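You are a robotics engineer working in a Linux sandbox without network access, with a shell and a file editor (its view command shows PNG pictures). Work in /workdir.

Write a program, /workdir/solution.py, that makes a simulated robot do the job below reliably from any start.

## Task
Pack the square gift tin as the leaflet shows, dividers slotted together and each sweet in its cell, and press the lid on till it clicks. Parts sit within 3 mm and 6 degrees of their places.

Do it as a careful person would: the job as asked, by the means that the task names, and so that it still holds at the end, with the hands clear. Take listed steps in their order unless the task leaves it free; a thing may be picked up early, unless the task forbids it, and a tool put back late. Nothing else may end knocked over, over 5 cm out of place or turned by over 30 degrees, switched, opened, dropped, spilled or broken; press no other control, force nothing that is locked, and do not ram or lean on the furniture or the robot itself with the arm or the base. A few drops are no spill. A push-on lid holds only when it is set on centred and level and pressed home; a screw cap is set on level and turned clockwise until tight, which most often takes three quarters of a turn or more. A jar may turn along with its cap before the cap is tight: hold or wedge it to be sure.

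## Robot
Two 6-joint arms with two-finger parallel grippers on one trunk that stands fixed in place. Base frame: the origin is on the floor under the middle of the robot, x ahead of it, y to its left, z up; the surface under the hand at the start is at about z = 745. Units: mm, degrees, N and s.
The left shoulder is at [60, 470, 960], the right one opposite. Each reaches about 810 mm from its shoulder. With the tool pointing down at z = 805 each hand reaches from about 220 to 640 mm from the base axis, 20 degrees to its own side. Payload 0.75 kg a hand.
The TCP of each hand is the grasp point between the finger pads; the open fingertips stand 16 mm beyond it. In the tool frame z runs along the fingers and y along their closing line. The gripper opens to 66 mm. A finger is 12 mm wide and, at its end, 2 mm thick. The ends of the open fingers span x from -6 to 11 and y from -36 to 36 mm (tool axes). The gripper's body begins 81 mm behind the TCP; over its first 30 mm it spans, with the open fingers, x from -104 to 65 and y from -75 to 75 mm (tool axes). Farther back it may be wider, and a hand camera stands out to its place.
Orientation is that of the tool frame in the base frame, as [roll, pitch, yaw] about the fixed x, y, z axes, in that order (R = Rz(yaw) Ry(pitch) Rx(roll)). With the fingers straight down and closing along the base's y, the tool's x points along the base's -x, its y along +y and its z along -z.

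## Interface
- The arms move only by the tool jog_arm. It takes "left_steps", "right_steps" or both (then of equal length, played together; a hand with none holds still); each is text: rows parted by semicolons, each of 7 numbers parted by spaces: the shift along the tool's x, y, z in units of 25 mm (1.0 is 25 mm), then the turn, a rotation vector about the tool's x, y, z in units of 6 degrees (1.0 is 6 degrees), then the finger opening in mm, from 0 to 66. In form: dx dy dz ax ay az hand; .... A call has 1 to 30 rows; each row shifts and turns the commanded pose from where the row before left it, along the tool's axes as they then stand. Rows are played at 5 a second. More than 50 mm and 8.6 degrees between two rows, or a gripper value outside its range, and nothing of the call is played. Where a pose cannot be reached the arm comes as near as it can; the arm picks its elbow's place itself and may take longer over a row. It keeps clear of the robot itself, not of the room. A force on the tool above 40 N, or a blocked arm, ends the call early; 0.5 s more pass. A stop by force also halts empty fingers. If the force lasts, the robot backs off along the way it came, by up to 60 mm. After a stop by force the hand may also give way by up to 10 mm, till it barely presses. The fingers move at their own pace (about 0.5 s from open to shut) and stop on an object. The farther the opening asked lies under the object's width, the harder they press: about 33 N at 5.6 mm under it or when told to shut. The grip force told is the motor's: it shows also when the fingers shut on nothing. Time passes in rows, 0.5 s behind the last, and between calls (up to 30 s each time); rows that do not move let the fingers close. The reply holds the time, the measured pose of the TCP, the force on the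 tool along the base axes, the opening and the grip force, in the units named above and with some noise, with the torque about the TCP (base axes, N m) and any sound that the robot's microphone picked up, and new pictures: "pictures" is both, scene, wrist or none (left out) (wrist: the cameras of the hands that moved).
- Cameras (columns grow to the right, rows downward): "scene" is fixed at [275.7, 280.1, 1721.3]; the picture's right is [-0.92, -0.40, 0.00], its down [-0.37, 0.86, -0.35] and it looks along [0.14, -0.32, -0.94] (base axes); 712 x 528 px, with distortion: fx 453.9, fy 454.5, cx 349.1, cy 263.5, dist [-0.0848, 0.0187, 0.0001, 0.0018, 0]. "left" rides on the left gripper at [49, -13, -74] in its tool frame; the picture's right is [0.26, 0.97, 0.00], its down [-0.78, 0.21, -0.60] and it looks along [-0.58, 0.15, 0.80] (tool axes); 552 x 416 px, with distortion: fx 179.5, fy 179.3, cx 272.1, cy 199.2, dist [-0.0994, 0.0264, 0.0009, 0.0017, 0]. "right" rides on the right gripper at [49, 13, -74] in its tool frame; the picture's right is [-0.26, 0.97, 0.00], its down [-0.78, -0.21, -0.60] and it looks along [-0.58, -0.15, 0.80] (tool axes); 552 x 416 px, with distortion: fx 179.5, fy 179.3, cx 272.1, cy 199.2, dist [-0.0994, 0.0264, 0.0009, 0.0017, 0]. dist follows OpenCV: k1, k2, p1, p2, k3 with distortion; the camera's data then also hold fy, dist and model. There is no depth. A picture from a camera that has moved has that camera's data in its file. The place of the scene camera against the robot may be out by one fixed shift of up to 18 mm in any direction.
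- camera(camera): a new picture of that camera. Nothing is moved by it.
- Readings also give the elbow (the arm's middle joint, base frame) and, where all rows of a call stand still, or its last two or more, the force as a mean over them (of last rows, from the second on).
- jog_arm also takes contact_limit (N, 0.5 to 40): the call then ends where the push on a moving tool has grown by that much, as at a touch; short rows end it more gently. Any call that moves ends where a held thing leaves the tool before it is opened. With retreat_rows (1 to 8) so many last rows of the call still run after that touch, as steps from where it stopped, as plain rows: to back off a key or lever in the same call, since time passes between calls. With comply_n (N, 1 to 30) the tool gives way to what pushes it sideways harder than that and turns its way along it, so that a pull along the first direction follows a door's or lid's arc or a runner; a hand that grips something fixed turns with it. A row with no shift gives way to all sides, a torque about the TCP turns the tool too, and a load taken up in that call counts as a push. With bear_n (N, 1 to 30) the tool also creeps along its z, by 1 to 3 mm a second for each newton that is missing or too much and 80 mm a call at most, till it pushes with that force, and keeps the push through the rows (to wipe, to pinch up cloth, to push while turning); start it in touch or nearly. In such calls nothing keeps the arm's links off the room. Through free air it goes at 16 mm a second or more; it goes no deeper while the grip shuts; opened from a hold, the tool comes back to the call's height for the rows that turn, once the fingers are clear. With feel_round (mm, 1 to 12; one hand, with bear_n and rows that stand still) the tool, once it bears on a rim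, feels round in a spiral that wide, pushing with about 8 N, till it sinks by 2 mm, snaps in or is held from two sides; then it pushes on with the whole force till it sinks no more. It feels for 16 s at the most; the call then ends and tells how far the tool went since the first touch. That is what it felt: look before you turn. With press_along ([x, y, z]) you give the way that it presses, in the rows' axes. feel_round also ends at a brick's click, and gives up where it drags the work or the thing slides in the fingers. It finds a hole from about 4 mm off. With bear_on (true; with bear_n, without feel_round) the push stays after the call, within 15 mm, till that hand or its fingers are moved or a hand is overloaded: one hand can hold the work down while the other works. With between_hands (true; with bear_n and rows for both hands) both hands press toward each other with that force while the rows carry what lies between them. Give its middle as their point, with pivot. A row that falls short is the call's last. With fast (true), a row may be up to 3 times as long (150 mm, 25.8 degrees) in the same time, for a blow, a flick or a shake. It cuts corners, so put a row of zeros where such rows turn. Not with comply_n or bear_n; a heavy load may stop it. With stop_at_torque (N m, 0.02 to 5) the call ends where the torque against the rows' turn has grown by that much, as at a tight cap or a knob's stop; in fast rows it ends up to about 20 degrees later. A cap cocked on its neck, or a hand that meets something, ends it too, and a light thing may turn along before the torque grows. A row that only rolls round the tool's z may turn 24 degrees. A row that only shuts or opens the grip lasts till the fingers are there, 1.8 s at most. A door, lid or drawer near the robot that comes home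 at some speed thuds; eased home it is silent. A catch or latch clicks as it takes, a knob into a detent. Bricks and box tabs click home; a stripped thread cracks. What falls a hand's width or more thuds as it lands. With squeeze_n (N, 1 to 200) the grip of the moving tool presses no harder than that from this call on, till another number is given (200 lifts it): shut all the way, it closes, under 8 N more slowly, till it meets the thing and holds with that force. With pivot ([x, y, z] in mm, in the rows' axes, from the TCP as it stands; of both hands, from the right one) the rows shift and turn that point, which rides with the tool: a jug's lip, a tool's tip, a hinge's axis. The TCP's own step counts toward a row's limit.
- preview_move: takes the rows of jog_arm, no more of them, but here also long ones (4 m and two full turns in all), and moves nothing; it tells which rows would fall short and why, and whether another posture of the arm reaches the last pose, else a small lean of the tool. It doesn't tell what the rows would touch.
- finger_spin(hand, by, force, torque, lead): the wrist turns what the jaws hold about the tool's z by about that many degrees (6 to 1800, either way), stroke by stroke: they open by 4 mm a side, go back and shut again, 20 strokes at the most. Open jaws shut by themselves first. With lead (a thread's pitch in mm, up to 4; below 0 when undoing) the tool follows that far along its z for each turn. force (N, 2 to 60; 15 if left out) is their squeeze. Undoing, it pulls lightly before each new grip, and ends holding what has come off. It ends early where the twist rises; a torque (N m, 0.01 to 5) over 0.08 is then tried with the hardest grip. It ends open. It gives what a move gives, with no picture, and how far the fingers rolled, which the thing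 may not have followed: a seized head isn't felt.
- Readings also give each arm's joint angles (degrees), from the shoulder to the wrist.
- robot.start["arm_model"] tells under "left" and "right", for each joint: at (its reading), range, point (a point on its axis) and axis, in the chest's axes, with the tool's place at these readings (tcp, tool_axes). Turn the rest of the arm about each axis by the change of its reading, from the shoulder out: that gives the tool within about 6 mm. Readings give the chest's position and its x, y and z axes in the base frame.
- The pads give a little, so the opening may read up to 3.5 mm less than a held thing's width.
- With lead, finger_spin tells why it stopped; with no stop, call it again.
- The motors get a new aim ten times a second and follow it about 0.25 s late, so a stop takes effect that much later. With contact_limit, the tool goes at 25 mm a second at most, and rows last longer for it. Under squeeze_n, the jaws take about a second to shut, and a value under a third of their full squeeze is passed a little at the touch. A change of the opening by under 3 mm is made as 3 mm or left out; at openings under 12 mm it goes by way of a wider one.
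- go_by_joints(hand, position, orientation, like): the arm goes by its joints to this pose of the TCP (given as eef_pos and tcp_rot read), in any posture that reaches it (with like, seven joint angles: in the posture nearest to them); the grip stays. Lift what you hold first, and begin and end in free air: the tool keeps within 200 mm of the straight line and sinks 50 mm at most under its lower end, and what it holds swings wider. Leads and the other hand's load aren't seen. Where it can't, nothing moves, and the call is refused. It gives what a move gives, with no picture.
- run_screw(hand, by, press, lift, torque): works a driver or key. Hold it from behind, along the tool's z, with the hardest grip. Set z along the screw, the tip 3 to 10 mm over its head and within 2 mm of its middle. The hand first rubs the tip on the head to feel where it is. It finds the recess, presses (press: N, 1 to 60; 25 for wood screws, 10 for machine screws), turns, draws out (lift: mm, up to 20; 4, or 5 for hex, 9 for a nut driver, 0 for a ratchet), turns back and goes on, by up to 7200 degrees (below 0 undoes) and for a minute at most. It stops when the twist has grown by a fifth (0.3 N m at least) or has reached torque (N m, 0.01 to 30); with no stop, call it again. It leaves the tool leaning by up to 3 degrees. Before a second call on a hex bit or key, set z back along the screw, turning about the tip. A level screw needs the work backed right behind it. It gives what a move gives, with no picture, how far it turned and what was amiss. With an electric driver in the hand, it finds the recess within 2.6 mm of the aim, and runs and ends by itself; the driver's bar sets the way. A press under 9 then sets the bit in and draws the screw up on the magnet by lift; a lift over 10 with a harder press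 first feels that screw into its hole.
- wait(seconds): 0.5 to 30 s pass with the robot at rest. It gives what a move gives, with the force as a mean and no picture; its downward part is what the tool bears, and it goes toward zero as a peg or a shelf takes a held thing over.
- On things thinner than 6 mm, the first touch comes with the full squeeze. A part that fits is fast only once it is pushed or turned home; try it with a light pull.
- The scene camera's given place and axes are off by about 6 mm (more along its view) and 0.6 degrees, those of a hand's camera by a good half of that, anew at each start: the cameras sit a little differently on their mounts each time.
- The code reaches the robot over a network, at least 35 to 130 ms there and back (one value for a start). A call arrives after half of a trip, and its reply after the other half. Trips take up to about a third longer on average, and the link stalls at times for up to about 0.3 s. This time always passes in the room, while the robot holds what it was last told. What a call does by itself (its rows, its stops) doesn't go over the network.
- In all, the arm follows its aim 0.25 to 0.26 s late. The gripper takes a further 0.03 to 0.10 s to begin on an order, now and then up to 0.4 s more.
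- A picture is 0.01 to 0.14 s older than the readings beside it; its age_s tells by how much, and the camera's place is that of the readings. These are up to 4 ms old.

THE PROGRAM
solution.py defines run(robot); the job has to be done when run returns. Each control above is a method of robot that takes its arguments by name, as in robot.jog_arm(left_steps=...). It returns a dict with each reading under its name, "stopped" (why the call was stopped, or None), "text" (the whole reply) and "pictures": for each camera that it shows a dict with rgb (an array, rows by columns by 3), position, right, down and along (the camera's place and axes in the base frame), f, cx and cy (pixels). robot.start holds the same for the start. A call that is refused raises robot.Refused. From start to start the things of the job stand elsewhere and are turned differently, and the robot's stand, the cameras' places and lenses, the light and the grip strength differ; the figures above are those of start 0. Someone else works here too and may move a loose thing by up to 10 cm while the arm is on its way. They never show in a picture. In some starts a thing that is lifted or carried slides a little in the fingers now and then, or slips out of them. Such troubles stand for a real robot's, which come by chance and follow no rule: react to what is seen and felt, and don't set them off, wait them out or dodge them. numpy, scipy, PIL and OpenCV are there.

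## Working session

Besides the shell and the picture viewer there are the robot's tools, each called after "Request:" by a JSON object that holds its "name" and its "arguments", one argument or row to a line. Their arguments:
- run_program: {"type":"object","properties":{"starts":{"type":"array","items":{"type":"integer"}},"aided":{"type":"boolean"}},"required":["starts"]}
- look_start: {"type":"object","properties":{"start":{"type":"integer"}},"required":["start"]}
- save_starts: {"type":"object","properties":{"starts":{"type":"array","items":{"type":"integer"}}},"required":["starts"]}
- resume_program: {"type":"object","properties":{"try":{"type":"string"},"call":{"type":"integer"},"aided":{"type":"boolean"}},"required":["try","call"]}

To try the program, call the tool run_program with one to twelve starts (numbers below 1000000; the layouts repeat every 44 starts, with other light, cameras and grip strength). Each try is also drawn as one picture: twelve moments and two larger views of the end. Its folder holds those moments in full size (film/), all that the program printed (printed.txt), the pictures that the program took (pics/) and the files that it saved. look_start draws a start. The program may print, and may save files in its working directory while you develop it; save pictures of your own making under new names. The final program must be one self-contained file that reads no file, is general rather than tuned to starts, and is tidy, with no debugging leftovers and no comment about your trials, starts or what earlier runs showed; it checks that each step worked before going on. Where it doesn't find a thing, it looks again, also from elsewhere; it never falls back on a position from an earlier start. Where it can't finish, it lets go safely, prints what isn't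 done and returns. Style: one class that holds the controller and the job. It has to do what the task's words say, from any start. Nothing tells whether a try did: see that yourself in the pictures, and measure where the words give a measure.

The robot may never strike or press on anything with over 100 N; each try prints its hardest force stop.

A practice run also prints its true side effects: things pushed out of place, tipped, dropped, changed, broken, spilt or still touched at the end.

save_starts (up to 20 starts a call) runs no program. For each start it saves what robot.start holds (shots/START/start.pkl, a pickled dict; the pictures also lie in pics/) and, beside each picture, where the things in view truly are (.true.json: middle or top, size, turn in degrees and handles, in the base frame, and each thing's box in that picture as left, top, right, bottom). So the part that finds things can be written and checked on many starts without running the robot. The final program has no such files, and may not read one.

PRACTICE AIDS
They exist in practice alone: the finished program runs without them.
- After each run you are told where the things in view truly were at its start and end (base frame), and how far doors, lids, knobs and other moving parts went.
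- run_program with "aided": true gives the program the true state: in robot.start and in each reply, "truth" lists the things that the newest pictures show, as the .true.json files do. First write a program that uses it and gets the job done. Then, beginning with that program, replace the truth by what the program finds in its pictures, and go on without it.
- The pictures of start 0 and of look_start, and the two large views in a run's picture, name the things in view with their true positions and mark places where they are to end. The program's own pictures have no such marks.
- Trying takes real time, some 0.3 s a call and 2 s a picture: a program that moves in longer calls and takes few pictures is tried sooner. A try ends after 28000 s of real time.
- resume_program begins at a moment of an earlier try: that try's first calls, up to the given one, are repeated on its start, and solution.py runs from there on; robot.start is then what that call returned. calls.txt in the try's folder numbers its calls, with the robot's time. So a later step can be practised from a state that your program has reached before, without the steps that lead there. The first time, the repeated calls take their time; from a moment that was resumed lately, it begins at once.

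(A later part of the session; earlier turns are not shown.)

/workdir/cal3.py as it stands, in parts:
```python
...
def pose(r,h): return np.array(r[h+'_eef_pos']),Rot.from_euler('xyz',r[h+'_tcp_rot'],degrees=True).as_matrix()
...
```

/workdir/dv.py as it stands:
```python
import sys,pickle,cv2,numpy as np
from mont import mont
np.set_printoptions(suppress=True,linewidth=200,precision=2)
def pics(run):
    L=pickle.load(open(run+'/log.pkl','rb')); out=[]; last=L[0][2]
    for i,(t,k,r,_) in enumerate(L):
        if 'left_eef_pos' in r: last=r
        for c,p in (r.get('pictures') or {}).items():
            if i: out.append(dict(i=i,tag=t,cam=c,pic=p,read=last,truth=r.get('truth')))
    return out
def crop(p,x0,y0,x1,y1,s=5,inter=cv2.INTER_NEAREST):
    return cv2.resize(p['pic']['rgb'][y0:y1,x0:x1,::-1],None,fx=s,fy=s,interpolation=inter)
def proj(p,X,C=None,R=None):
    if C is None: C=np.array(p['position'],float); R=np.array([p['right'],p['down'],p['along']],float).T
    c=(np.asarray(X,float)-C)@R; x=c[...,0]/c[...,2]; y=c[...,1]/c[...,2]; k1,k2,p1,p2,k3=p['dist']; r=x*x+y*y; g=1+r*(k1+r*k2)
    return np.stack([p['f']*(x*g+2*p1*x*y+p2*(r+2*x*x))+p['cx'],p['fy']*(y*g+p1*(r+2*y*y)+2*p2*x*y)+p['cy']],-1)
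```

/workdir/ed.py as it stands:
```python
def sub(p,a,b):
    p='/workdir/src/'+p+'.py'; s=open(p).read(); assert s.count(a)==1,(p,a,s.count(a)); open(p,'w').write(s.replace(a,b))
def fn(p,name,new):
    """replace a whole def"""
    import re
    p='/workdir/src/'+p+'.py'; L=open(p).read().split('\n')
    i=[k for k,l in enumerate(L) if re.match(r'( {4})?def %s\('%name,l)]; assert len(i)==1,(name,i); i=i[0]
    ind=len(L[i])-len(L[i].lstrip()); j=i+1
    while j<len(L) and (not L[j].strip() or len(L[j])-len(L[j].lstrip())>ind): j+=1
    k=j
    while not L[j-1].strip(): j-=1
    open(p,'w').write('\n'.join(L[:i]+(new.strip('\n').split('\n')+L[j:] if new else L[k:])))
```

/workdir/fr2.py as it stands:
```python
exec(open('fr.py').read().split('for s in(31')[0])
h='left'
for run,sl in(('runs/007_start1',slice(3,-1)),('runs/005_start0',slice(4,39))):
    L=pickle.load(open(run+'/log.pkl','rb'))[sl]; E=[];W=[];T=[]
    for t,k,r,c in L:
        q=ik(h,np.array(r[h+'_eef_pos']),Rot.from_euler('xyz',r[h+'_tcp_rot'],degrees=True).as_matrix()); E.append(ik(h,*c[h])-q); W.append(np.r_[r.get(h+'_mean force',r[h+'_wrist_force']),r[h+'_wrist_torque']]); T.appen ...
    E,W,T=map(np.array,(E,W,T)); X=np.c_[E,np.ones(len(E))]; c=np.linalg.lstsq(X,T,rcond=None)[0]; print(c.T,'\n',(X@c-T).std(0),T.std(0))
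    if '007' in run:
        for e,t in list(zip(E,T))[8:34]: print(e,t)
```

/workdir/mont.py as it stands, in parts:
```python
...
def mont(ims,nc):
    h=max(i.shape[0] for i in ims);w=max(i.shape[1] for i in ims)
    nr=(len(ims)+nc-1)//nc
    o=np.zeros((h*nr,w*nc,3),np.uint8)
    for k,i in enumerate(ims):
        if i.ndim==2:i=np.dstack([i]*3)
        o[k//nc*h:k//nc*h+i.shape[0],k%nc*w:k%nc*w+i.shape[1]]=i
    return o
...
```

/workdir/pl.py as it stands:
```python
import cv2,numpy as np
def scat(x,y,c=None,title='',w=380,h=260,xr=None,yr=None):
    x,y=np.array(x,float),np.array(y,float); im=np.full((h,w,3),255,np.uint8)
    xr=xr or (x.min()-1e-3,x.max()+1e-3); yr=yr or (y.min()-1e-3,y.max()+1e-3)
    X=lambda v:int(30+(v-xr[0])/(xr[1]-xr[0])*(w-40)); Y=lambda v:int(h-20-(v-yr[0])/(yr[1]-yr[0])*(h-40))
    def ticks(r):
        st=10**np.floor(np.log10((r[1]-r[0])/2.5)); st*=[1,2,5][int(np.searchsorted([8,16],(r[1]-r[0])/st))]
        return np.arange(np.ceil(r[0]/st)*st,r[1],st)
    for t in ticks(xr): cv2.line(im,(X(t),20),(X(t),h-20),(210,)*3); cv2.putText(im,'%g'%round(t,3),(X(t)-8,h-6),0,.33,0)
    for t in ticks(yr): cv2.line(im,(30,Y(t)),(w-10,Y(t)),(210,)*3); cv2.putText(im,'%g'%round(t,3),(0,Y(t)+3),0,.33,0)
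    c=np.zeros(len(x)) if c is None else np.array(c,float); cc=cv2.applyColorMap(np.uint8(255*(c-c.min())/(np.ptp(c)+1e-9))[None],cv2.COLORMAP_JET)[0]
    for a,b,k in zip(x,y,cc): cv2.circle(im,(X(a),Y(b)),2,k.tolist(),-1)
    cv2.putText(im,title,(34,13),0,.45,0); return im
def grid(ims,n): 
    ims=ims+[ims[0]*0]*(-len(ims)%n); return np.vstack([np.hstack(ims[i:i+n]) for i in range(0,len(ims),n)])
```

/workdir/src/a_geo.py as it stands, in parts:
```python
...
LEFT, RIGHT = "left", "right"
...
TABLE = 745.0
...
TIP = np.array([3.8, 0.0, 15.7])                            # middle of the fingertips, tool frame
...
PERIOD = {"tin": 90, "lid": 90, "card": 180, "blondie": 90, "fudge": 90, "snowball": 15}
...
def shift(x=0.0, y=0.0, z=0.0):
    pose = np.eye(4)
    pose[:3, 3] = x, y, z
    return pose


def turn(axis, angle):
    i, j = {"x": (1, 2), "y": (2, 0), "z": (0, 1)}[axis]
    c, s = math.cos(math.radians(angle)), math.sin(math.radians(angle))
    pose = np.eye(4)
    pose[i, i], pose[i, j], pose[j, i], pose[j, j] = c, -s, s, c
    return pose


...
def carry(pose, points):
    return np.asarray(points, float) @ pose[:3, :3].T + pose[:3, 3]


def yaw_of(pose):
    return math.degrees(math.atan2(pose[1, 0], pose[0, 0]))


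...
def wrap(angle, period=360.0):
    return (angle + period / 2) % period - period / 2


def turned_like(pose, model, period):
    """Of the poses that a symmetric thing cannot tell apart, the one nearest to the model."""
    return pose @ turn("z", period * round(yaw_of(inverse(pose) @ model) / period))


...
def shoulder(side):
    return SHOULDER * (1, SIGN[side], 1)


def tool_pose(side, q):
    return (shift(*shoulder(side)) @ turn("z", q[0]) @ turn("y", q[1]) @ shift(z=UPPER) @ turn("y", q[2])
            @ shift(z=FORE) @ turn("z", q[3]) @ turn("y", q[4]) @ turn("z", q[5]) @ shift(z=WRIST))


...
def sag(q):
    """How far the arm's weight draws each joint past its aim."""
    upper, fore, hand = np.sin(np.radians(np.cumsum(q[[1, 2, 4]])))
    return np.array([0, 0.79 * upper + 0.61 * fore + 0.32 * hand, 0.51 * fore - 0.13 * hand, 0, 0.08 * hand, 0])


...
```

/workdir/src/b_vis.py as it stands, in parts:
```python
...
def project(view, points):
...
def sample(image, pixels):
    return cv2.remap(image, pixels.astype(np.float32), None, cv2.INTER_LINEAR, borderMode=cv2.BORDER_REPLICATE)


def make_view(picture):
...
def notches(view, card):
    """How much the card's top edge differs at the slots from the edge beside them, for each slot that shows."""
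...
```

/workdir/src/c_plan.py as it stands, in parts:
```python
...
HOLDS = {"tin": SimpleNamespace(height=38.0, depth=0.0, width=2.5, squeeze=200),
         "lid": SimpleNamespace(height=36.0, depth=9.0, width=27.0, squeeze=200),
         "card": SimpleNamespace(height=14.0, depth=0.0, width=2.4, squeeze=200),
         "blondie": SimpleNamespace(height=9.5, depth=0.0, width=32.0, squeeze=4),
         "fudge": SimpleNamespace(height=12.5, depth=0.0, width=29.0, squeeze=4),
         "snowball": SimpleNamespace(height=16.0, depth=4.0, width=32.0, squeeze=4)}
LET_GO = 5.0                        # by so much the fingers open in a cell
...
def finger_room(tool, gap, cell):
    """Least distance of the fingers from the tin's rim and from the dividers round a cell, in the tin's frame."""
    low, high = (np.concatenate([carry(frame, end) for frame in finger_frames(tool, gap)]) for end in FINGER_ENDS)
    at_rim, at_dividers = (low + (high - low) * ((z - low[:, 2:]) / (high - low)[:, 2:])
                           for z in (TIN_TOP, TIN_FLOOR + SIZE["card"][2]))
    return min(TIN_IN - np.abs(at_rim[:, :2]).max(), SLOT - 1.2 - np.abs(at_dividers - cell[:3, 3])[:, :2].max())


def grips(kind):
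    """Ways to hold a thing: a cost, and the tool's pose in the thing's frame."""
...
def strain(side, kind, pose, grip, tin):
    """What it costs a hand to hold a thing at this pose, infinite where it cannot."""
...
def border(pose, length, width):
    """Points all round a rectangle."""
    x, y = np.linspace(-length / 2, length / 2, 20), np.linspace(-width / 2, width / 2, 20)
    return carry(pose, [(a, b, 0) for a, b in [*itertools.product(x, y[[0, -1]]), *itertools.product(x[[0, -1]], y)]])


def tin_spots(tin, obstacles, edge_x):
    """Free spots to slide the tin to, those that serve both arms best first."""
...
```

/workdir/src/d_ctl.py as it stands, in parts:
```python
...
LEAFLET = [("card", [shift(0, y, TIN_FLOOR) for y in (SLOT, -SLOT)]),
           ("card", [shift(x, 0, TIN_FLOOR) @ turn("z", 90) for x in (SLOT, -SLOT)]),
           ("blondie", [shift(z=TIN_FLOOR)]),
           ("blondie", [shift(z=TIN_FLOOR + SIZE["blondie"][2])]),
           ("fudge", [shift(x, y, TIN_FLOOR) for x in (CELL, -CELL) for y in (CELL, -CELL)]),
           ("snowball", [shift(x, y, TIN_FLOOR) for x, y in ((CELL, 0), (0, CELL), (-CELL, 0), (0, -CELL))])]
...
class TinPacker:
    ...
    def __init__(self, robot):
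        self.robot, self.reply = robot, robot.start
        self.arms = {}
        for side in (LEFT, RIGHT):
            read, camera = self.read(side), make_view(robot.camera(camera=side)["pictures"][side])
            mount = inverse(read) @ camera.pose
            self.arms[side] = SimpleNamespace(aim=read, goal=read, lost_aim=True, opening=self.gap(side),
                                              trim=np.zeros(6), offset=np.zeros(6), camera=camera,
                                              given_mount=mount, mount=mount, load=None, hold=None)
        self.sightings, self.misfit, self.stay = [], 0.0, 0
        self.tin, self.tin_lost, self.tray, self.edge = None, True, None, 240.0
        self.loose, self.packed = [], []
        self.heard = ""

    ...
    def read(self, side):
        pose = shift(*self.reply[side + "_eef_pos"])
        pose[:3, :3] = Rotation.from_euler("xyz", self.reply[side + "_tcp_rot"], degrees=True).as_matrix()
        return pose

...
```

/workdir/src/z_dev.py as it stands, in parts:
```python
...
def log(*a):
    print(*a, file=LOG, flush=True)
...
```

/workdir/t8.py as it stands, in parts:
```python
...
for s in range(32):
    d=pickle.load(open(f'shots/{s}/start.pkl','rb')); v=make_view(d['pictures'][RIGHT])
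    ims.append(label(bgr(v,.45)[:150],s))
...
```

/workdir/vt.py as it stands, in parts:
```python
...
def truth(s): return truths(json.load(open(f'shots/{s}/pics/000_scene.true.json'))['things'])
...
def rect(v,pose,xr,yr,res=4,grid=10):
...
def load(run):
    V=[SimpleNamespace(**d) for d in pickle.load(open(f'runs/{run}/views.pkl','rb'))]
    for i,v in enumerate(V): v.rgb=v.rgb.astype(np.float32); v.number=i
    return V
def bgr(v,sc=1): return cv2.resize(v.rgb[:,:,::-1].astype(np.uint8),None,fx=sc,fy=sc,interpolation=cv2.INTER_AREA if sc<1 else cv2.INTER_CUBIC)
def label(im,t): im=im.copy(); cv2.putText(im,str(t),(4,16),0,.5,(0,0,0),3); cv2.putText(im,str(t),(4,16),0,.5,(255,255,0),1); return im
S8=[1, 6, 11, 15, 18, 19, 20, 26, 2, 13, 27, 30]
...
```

View /workdir/v/a.png

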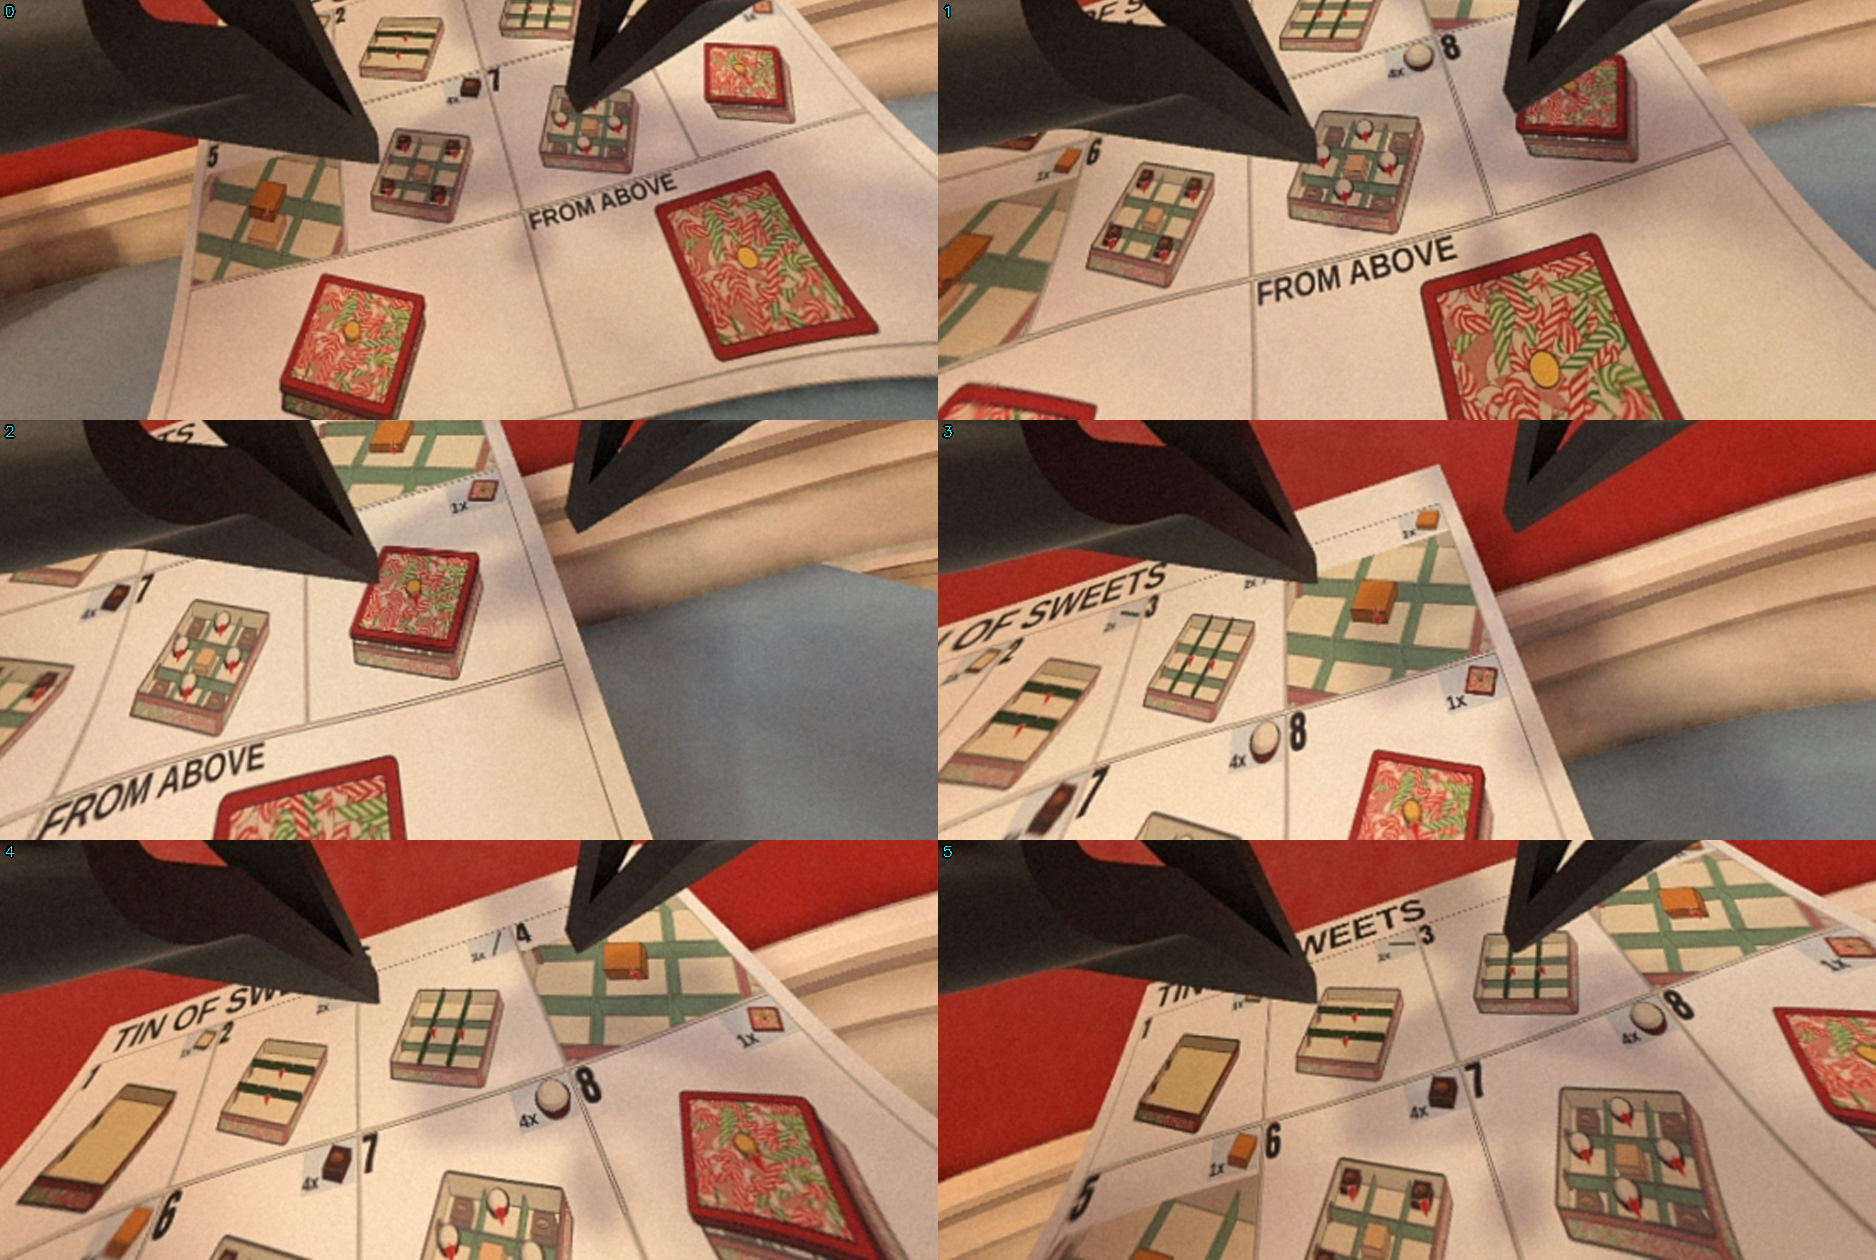

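```bash
cd /workdir && python - <<'E'
from vt import *
V=load('014_start1')
def c(n,x,y,r=105):
    im=bgr(V[n],1)[:247][::-1,::-1]; x,y,r=int(x/1.7),int(y/1.7),int(r/1.7); im=np.pad(im,((r,r),(r,r),(0,0)))
    return cv2.resize(im[y:y+2*r,x:x+2*r],(450,450),interpolation=cv2.INTER_CUBIC)
t=cv2.imread('runs/005_start0/pics/061_right.png')[0:230,160:390]
cv2.imwrite('v/a.png',mont([c(5,1630-938,1170-840),c(5,1370-938,1200-840),c(1,1150-938,225),cv2.resize(t,(450,450),interpolation=cv2.INTER_CUBIC)],4))
E
```

```text
(no output)
```

View /workdir/v/a.png

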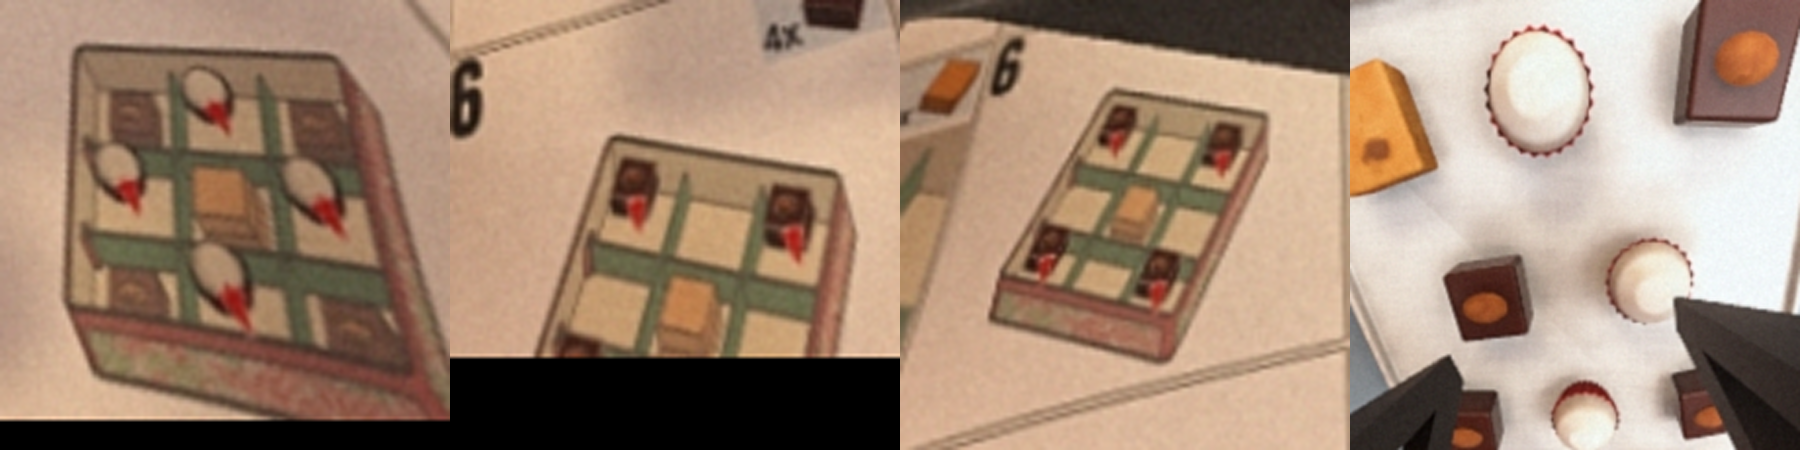

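```bash
cd /workdir; python - <<'E'
exec(open('fr4.py').read().split('def res')[0])
for k in range(6):
    d=[x for x in D if x['k']==k]
    E=np.array([x['aims'][-1]+sag(x['q1'])-x['q1'] for x in d]); T=[]
    for x in d:
        P=tool_pose(x['side'],x['q1']); F=np.array(x['F']); M=np.array(x['T'])+np.cross(-(P[:3,:3]@TIP)/1000,F)
        T.append(x['J'][:3].T@F*180/np.pi/1000+x['J'][3:].T@M)
    T=np.array(T); print(k,'deg/Nm',np.array([-np.polyfit(T[:,j],E[:,j],1)[0] for j in range(6)]),np.array([-1/np.polyfit(E[:,j],T[:,j],1)[0] for j in range(6)]),T.std(0),E.std(0))
P=pickle.load(open('runs/013_start0/plays.pkl','rb'))
for x in P:
    if x['n'] in (36,39,42):
        side=x['side']; T=tool_pose(side,x['q1'])
        def d(q):
            U=tool_pose(side,q); return np.r_[(U[:3,3]-T[:3,3])/1000,Rotation.from_matrix(U[:3,:3]@T[:3,:3].T).as_rotvec()]
        J=np.array([d(x['q1']+.01*e)/np.radians(.01) for e in np.eye(6)]).T
        print(x['n'],x['aims'][-1]+sag(x['q1'])-x['q1'],J.T@np.r_[x['F'],x['T']])
E
python fr2.py | head -20
```

```text
0 deg/Nm [ 0.083 -0.063  0.05   0.091  0.118  1.326] [ 2.257 -2.122  0.931 22.74   0.603 24.206] [0.251 0.72  1.216 0.085 0.867 0.026] [0.108 0.262 0.262 0.123 0.231 0.145]
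1 deg/Nm [-0.007 -0.014 -0.039  0.186  0.237 -0.092] [ -14.984  -12.869   -4.876    9.568    0.895 -501.478] [0.281 0.59  1.086 0.099 0.765 0.024] [0.091 0.247 0.476 0.132 0.353 0.16 ]
2 deg/Nm [-0.028 -0.054 -0.032 -0.048  0.165  1.682] [ -5.117  -4.553  -5.451 -38.798   1.045  30.194] [0.249 0.629 1.184 0.092 0.857 0.024] [0.095 0.312 0.497 0.125 0.356 0.172]
3 deg/Nm [-0.015 -0.024  0.057  0.081  0.135 -1.691] [-11.654 -13.729   2.675  21.944   0.935 -45.26 ] [0.28  0.554 1.003 0.094 0.725 0.023] [0.118 0.317 0.39  0.126 0.258 0.203]
4 deg/Nm [ 0.079 -0.062 -0.031  0.022  0.199  0.47 ] [  2.581  -3.214  -4.182  66.768   0.597 109.294] [0.283 0.645 1.254 0.092 0.921 0.025] [0.127 0.288 0.449 0.11  0.317 0.176]
5 deg/Nm [-0.018 -0.041  0.002  0.16   0.154  0.177] [ -8.636  -4.306  60.835  12.449   1.087 269.213] [0.268 0.693 1.163 0.091 0.8   0.026] [0.107 0.292 0.45  0.128 0.327 0.181]
36 [-0.16  -0.896  1.199 -0.032 -0.51   0.18 ] [ 0.028 -0.059 -0.366 -0.025 -0.416 -0.025]
39 [-0.142 -0.998  2.146  0.127 -0.877 -0.168] [ 0.282 -3.523 -3.225 -0.131 -1.789 -0.005]
42 [-0.179 -1.068  3.168 -0.263 -1.71   0.304] [ 0.523 -4.213 -2.575  0.014 -0.571 -0.022]
[[-0.17  0.02 -0.38 -0.09 -0.37  0.63 -0.13]
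 [ 1.83 -0.35 -2.68 -0.64 -1.59  1.18 -1.26]
 [ 2.24  0.83 -4.18 -1.06 -3.19  2.45 -0.66]
 [-0.01 -0.   -0.09 -0.19 -0.06  0.13 -0.05]
 [ 1.11  0.91 -2.43 -0.68 -2.21  1.46  0.01]
 [-0.04  0.01  0.01 -0.06 -0.03  0.04  0.01]] 
 [0.19 0.32 0.58 0.08 0.36 0.02] [0.22 0.64 1.36 0.08 0.99 0.02]
[-0.11 -0.45 -0.73 -0.05  0.06 -0.09] [ 0.01  0.27  1.03 -0.06  0.81 -0.01]
[-0.1  -0.58 -0.52 -0.05 -0.02 -0.08] [ 0.01  0.09  0.75 -0.02  0.62  0.  ]
[-0.1  -0.59 -0.53 -0.05 -0.   -0.18] [-0.05  0.03  0.65 -0.06  0.57 -0.02]
[-0.1  -0.59 -0.53 -0.05 -0.   -0.18] [ 0.02  0.12  0.69 -0.    0.56  0.03]
[-0.09 -0.6  -0.5  -0.05 -0.02 -0.17] [-0.03  0.16  0.69 -0.03  0.54 -0.02]
[-0.09 -0.61 -0.5  -0.05 -0.01 -0.17] [-0.08  0.03  0.56 -0.04  0.47 -0.02]
[-0.19 -2.05 -0.97 -0.12  0.13 -0.36] [ 0.12  1.53  0.26  0.07 -0.51 -0.02]
[-0.22 -1.57 -0.73  0.28 -0.57 -0.35] [ 0.28  1.05  1.19  0.02  0.65 -0.03]
[-0.12 -1.77 -0.28 -0.21 -0.52 -0.17] [ 0.2   0.44 -0.05  0.1  -0.2   0.02]
[ 0.08 -1.37 -0.59  0.16 -0.45 -0.12] [ 0.21  1.27  1.08 -0.03  0.48 -0.04]
[-0.02 -1.3  -0.51  0.11  0.28  0.11] [ 0.1   0.48 -0.31  0.08 -0.57 -0.03]
[-0.02 -1.29 -0.49  0.11  0.25  0.11] [ 0.05  0.21 -0.19  0.07 -0.35  0.  ]
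[ 0.12 -0.48 -0.68 -0.04 -0.06  0.08] [ 0.42  1.21  2.6   0.17  1.74 -0.  ]
```

```bash
cd /workdir && python - <<'E'
from ed import *
fn('c_plan','plan','''
def plan(side, kind, source, target, tin):
    """The easiest way for a hand to take a thing from one pose to another, or None.

    A symmetric thing may be taken and put in any of its turns. The tin has to keep its heading,
    and the fudge should keep the direction of its pecan.
    """
    angles = np.arange(0, 360, PERIOD[kind])
    turns, change = [turn("z", angle) for angle in angles], np.subtract.outer(angles, angles)
    fine = np.where(change % {"tin": 360, "fudge": 180}.get(kind, 1), math.inf if kind == "tin" else 10, 0)
    best = None
    for cost, grip in sorted(grips(kind), key=lambda item: item[0]):
        if best and cost > best.cost:
            break
        take, put = ([strain(side, kind, pose @ way, grip, tin) for way in turns] for pose in (source, target))
        costs = cost + np.add.outer(take, put) + fine
        if costs.min() < (best.cost if best else math.inf):
            first, last = np.unravel_index(costs.argmin(), costs.shape)
            best = SimpleNamespace(side=side, cost=costs.min(), grip=grip, take=turns[first], put=turns[last])
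    return best
''')
E
cat > t10.py <<'E'
from vt import *
exec(open('src/c_plan.py').read()); exec(open('src/d_ctl.py').read().split('class ')[0])
def d(w,kind=None,tin=None,place=None):
    if not w: return '--'
    s='%s%d'%('' if w.side==(LEFT if kind in('card','lid') else RIGHT) else w.side[0].upper(),round(np.degrees(np.arcsin(-w.grip[2,0]))))
    if kind in('fudge','blondie','snowball'):
        s+='/%.0f'%finger_room(place@w.put@w.grip,HOLDS[kind].width+LET_GO,place)
        if kind=='fudge' and abs(wrap(yaw_of(w.take)-yaw_of(w.put),180))>1: s+='x'
    if w.cost>25: s+='!'
    return s
for s in map(int,sys.argv[1:]):
    T=truth(s)
    if len(T.get('card',[]))<3 or 'tin' not in T or 'lid' not in T: continue
    tin=T['tin'][0]; pts=[border(T['lid'][0],194,194)]+[border(c,182,24) for c in T['card']]
    sw=[p[:2,3] for k in('fudge','blondie','snowball') for p in T.get(k,[])]
    if len(sw)<6: continue
    m,sz,a=cv2.minAreaRect(np.float32(sw)); pts.append(border(shift(*m,TABLE)@turn('z',a),sz[0]+82,sz[1]+82)); pts=np.concatenate(pts)
    edge=np.r_[pts,border(tin,186,186)][:,0].min()-5
    spot=next(tin_spots(tin,pts,edge)); o='%d (%d,%d)->(%d,%d,%d)'%(s,*tin[:2,3],*spot[:2,3],wrap(yaw_of(spot),180))
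    def best(kind,p,t): return min([w for w in (plan(h,kind,p,t,spot) for h in (LEFT,RIGHT) if np.linalg.norm((p[:3,3]-shoulder(h))[:2])<760) if w],key=lambda w:w.cost,default=None)
    for kind,places in LEAFLET+[('lid',[shift(z=40)])]:
        o+=' '+kind[0]+':'
        for place in sorted(places,key=lambda place:-np.linalg.norm((spot@place)[:3,3]-shoulder(RIGHT))):
            if not T.get(kind): continue
            T[kind].sort(key=lambda p:-p[0,3] if kind=='card' else np.linalg.norm(p[:3,3]-shoulder(RIGHT))); p=T[kind].pop()
            o+=d(best(kind,p,spot@place),kind,spot,place)+' '
    print(o,flush=True)
E
(python t10.py $(seq 0 15) > /tmp/a.txt & python t10.py $(seq 16 31) > /tmp/b.txt; wait); cat /tmp/a.txt /tmp/b.txt
```

```text
0 (523,1)->(363,-19,-10) c:4 12  c:8 4  b:0/1  b:4/9  f:12/-1 0/1 0/1 0/1  s:8/2 4/2 0/2 0/2  l:8 
16 (422,-1)->(342,-21,-90) c:8 4  c:0 8  b:0/1  b:0/9  f:4/0 0/1 0/1 0/1  s:4/2 0/2 0/2 0/2  l:8 
17 (439,81)->(379,41,6) c:0 0  c:0 0  b:8/1  b:12/9  f:-- 8/-0 4/0 0/1  s:24/0 16/-0 4/2 0/2  l:4 Traceback (most recent call last):
  File "/workdir/t10.py", line 12, in <module>
    T=truth(s)
  File "/workdir/vt.py", line 11, in truth
    def truth(s): return truths(json.load(open(f'shots/{s}/pics/000_scene.true.json'))['things'])
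                                          ~~~~^^^^^^^^^^^^^^^^^^^^^^^^^^^^^^^^^^^^^^^
FileNotFoundError: [Errno 2] No such file or directory: 'shots/1/pics/000_scene.true.json'
Traceback (most recent call last):
  File "/workdir/t10.py", line 12, in <module>
    T=truth(s)
  File "/workdir/vt.py", line 11, in truth
    def truth(s): return truths(json.load(open(f'shots/{s}/pics/000_scene.true.json'))['things'])
                                          ~~~~^^^^^^^^^^^^^^^^^^^^^^^^^^^^^^^^^^^^^^^
FileNotFoundError: [Errno 2] No such file or directory: 'shots/18/pics/000_scene.true.json'
```

```bash
cd /workdir && sed -i 's/^    T=truth(s)$/    if s in (1,6,11,15,18,19,20,26): continue\n    T=truth(s)/' t10.py; (python t10.py $(seq 2 15) > /tmp/a.txt & python t10.py $(seq 18 31) > /tmp/b.txt; wait); cat /tmp/a.txt /tmp/b.txt
```

```text
2 (470,125)->(370,105,-90) c:0 0  c:0 0  b:24/-2  b:24/8  f:L20/-2! -- 12/-1 4/0  s:-- -- L24/0 8/2  l:20 
3 (491,98)->(391,-2,12) c:0 -16  c:8 4  b:8/1  b:4/9  f:20/-2! 0/1 0/1 0/1  s:12/1 12/1 0/2 0/2  l:12 
4 (474,56)->(464,36,0) c:4 16  c:16 4  b:24/-2  b:24/8  f:-- -- 16/-1 4/0  s:-- -- 16/1 12/1  l:16 
5 (454,76)->(354,26,0) c:0 4  c:4 0  b:8/1  b:8/9  f:20/-2 0/1 0/1 0/1  s:16/1 12/1 0/2 0/2  l:4 
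7 (522,40)->(382,-10,-90) c:8 4  c:0 12  b:4/1  b:4/9  f:16/-1 0/1 0/1 0/1  s:12/1 8/2 0/2 0/2  l:8 
8 (504,65)->(374,-5,-90) c:8 4  c:0 8  b:4/1  b:4/9  f:16/-1 0/1 0/1 0/1  s:12/1 8/2 0/2 0/2  l:8 
9 (427,-123)->(367,-93,-90) c:24 16  c:-20 --  b:0/1  b:0/9  f:0/1 0/1 0/1 0/1  s:4/2 0/2 0/2 0/2  l:20 
10 (550,34)->(480,34,-87) c:-16 8  c:8 -20  b:28/-2!  b:28/8  f:-- -- -- 4/0  s:-- -- 16/1 12/1  l:16 
12 (526,68)->(486,38,12) c:4 28  c:16 8  b:28/-2!  b:28/8  f:-- -- 20/-2! 8/-0  s:-- -- 16/-1 12/1  l:24 
13 (405,129)->(375,89,-8) c:0 0  c:0 0  b:16/-0  b:20/9  f:-- L12/-1 8/-0 0/1  s:-- -- -8/-2 8/2  l:0 
14 (487,45)->(347,-5,0) c:0 4  c:4 0  b:0/1  b:4/9  f:12/-1 0/1 0/1 0/1  s:8/2 4/2 0/2 0/2  l:4 
21 (529,118)->(429,28,5) c:0 -12  c:8 4  b:20/-1  b:16/9  f:-- 12/-1 8/-0 0/1  s:28/-0 24/-2 4/2 4/2  l:8 
22 (518,-16)->(358,-16,0) c:0 12  c:8 4  b:8/1  b:4/9  f:12/-1 0/1 0/1 0/1  s:8/2 4/2 0/2 0/2  l:8 
23 (472,-8)->(382,-8,-90) c:8 4  c:0 12  b:4/1  b:4/9  f:16/-1 0/1 0/1 0/1  s:12/1 12/1 0/2 0/2  l:8 
24 (474,64)->(454,24,16) c:4 28  c:12 8  b:16/-0  b:20/9  f:-- -- 8/-0 0/1  s:32/-1! -- 12/1 4/2  l:12 
25 (431,-28)->(381,-8,-90) c:8 4  c:0 12  b:0/1  b:4/9  f:16/-1 0/1 0/1 0/1  s:12/1 8/2 0/2 0/2  l:8 
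27 (582,-52)->(412,-2,3) c:4 -16  c:12 4  b:4/1  b:8/9  f:-- 0/1 0/1 0/1  s:16/0 16/0 0/2 0/2  l:16 
28 (520,26)->(440,16,-19) c:4 12  c:-20 4  b:12/0  b:12/9  f:-- -- 0/1 0/1  s:24/0 16/-0 0/1 4/2  l:12 
29 (416,98)->(366,18,-90) c:4 0  c:0 4  b:4/1  b:4/9  f:20/-2! 0/1 0/1 0/1  s:16/1 12/1 0/2 0/2  l:24 
30 (540,-2)->(410,-2,0) c:4 16  c:12 4  b:4/1  b:8/9  f:-- 0/1 0/1 0/1  s:16/0 16/0 0/2 0/2  l:8 
31 (435,14)->(355,-16,-90) c:8 4  c:0 12  b:0/1  b:0/9  f:8/-0 0/1 0/1 0/1  s:8/2 4/2 0/2 0/2  l:8 
```

```bash
cd /workdir && python - <<'E'
from vt import *
ims=[]
for s in (2,4,9,10,12,13,17,21,24,28,27,30):
    st=pickle.load(open(f'shots/{s}/start.pkl','rb')); v=make_view(st['pictures']['scene'])
    im=rect(v,shift(0,0,745)@turn('z',-90),(-450,450),(150,780),0.5,0)
    for x in range(200,780,100): cv2.putText(im,str(x),(0,int((780-x)*.5)),0,.35,(0,255,0)); cv2.line(im,(20,int((780-x)*.5)),(450,int((780-x)*.5)),(0,160,0))
    for sg in(1,-1): cv2.circle(im,(int((450-sg*470)*.5),int((780-60)*.5)),int(620*.5),(255,255,0),1)
    T=truth(s); cv2.polylines(im,[np.int32([((450-p[1])*.5,(780-p[0])*.5) for p in carry(T['tin'][0],[(93,93,0),(93,-93,0),(-93,-93,0),(-93,93,0)])])],True,(255,0,255))
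    ims.append(label(im,s))
cv2.imwrite('v/a.png',mont(ims,4))
E
```

```text
(no output)
```

View /workdir/v/a.png

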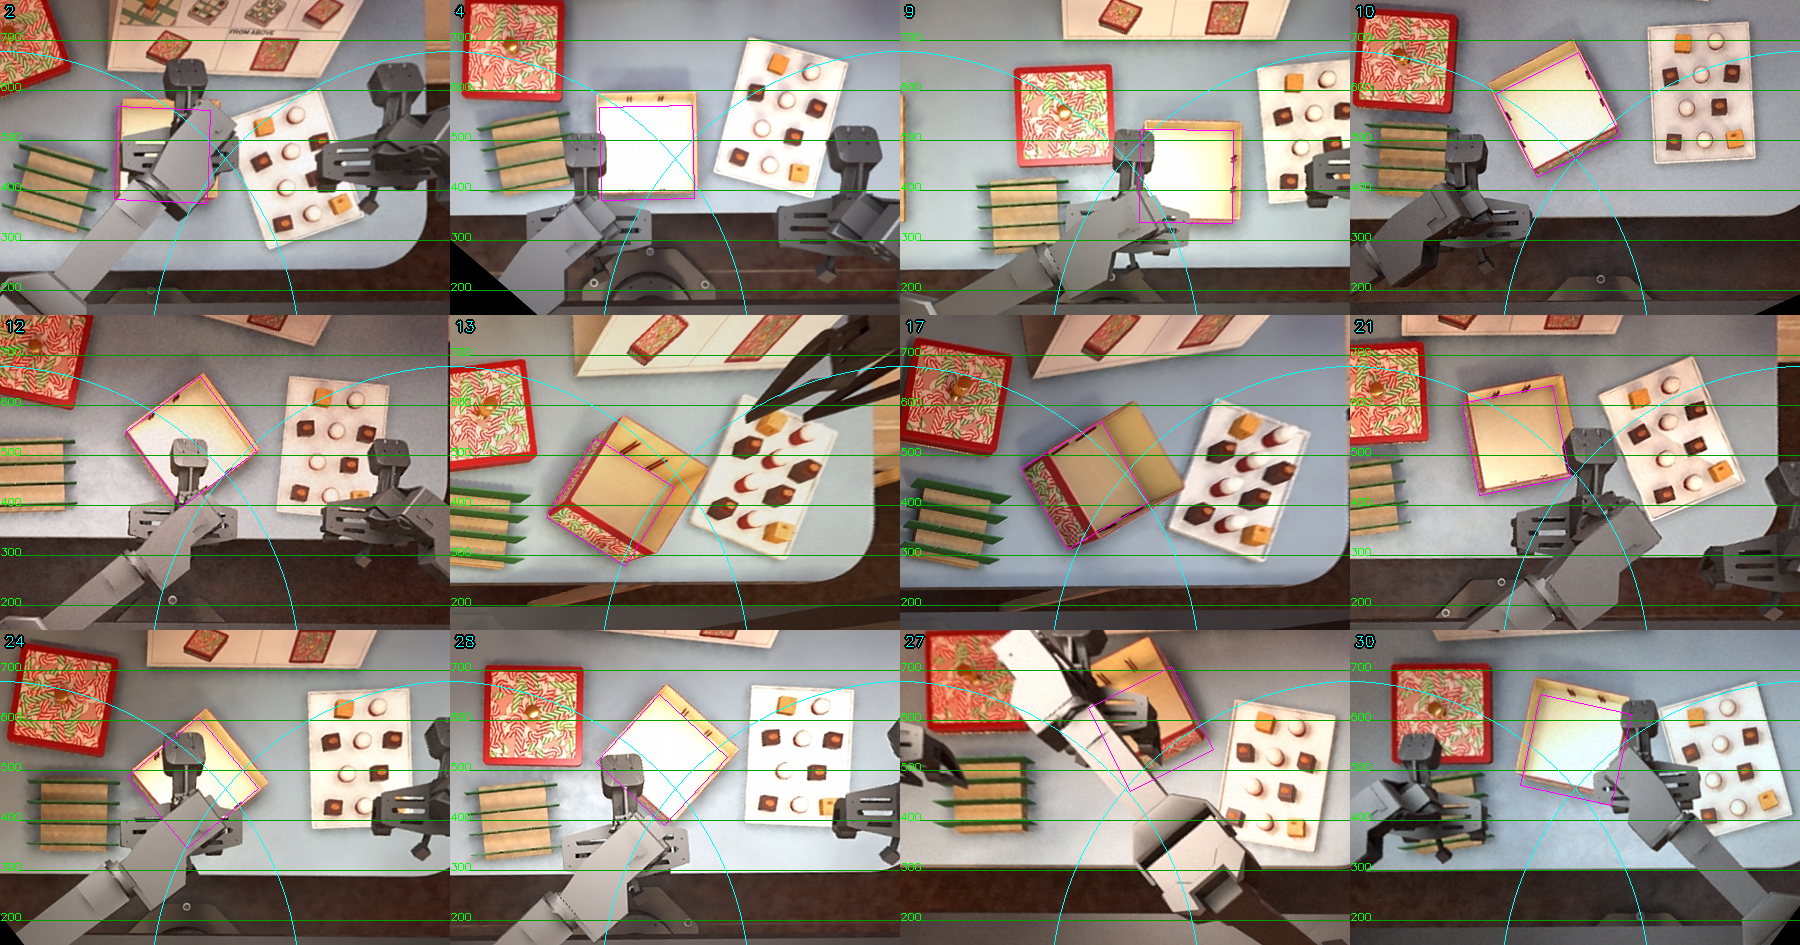

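```bash
cd /workdir && cat > t11.py <<'E'
from vt import *
def pecan(view, fudge):
    """Above zero where the oval pecan lies along the x axis of this pose of the fudge."""
    points = np.array(list(itertools.product(range(-12, 13), range(-12, 13), [22.5])))
    rgb = sample(view.rgb, project(view, carry(fudge, points))[None])[0]
    warm = rgb[:, 0] - rgb[:, 2]
    nut = points[warm > np.percentile(warm, 72)]
    return math.log(nut[:, 0].std() / nut[:, 1].std())
for run in ['008_start%d'%s for s in S8]+['009_start11','009_start18','011_start0']:
    V=load(run); o=run[4:]
    for v in V:
        if 'take_stock' not in v.tag and 'confirm' not in v.tag: continue
        c=sorted([v.pose@p for k,p,g in v.fits if k=='card'],key=lambda p:p[0,3])
        if c: o+='\n   v%d '%v.number+' '.join('%d,%d:%s'%(*p[:2,3],'/'.join('%.2f'%x for x in notches(v,p))) for p in c)
        f=[v.pose@p for k,p,g in v.fits if k=='fudge']
        if f: o+=' pecan '+' '.join('%.2f'%pecan(v,turned_like(p,turn('z',-90),90)) for p in f)
    print(o)
E
python t11.py
```

```text
start1
start6
start11
start15
start18
start19
start20
start26
start2
start13
start27
start30
start11 pecan 0.24 0.29 0.31 0.28 1.04 pecan 0.36 0.29 0.25 0.69 0.25 pecan 0.37 0.31 0.42
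   v16 320,273:0.47/0.41 361,271:0.95/0.68 400,274:0.04/0.11 440,275:-0.02/0.12
start18 pecan 0.34 0.25 0.36 0.78 0.25 pecan 0.38 0.31 0.23 0.04 0.41
   v15 339,285:0.30/0.29 377,293:0.56/1.95 416,301:0.01/0.03 435,623:0.01/0.81 454,310:0.10/0.06
   v17 414,301:0.08/0.09 454,310:0.09/0.00
   v18 377,294:0.73/0.92 416,306:0.16/0.19 453,314:0.10/0.03 460,701:0.01/0.04 510,693:0.03/0.03
start0 pecan 0.34 0.38 0.39 0.41 0.62 pecan 0.36 0.40 0.36 0.31 pecan 0.40 pecan 0.40 0.40 0.26 pecan 0.36 0.34 0.33 0.41 -0.18
   v18 290,252:0.82/0.85 328,265:0.57/0.72 366,278:0.05/0.10 403,292:0.03/0.15
   v32 291,253:0.59/0.78
   v33 292,253:0.69/1.22
   v50 328,266:0.97/0.79
   v51 329,266:0.55/1.35
   v68 366,279:0.01/0.12
   v69 366,280:0.13/0.13
```

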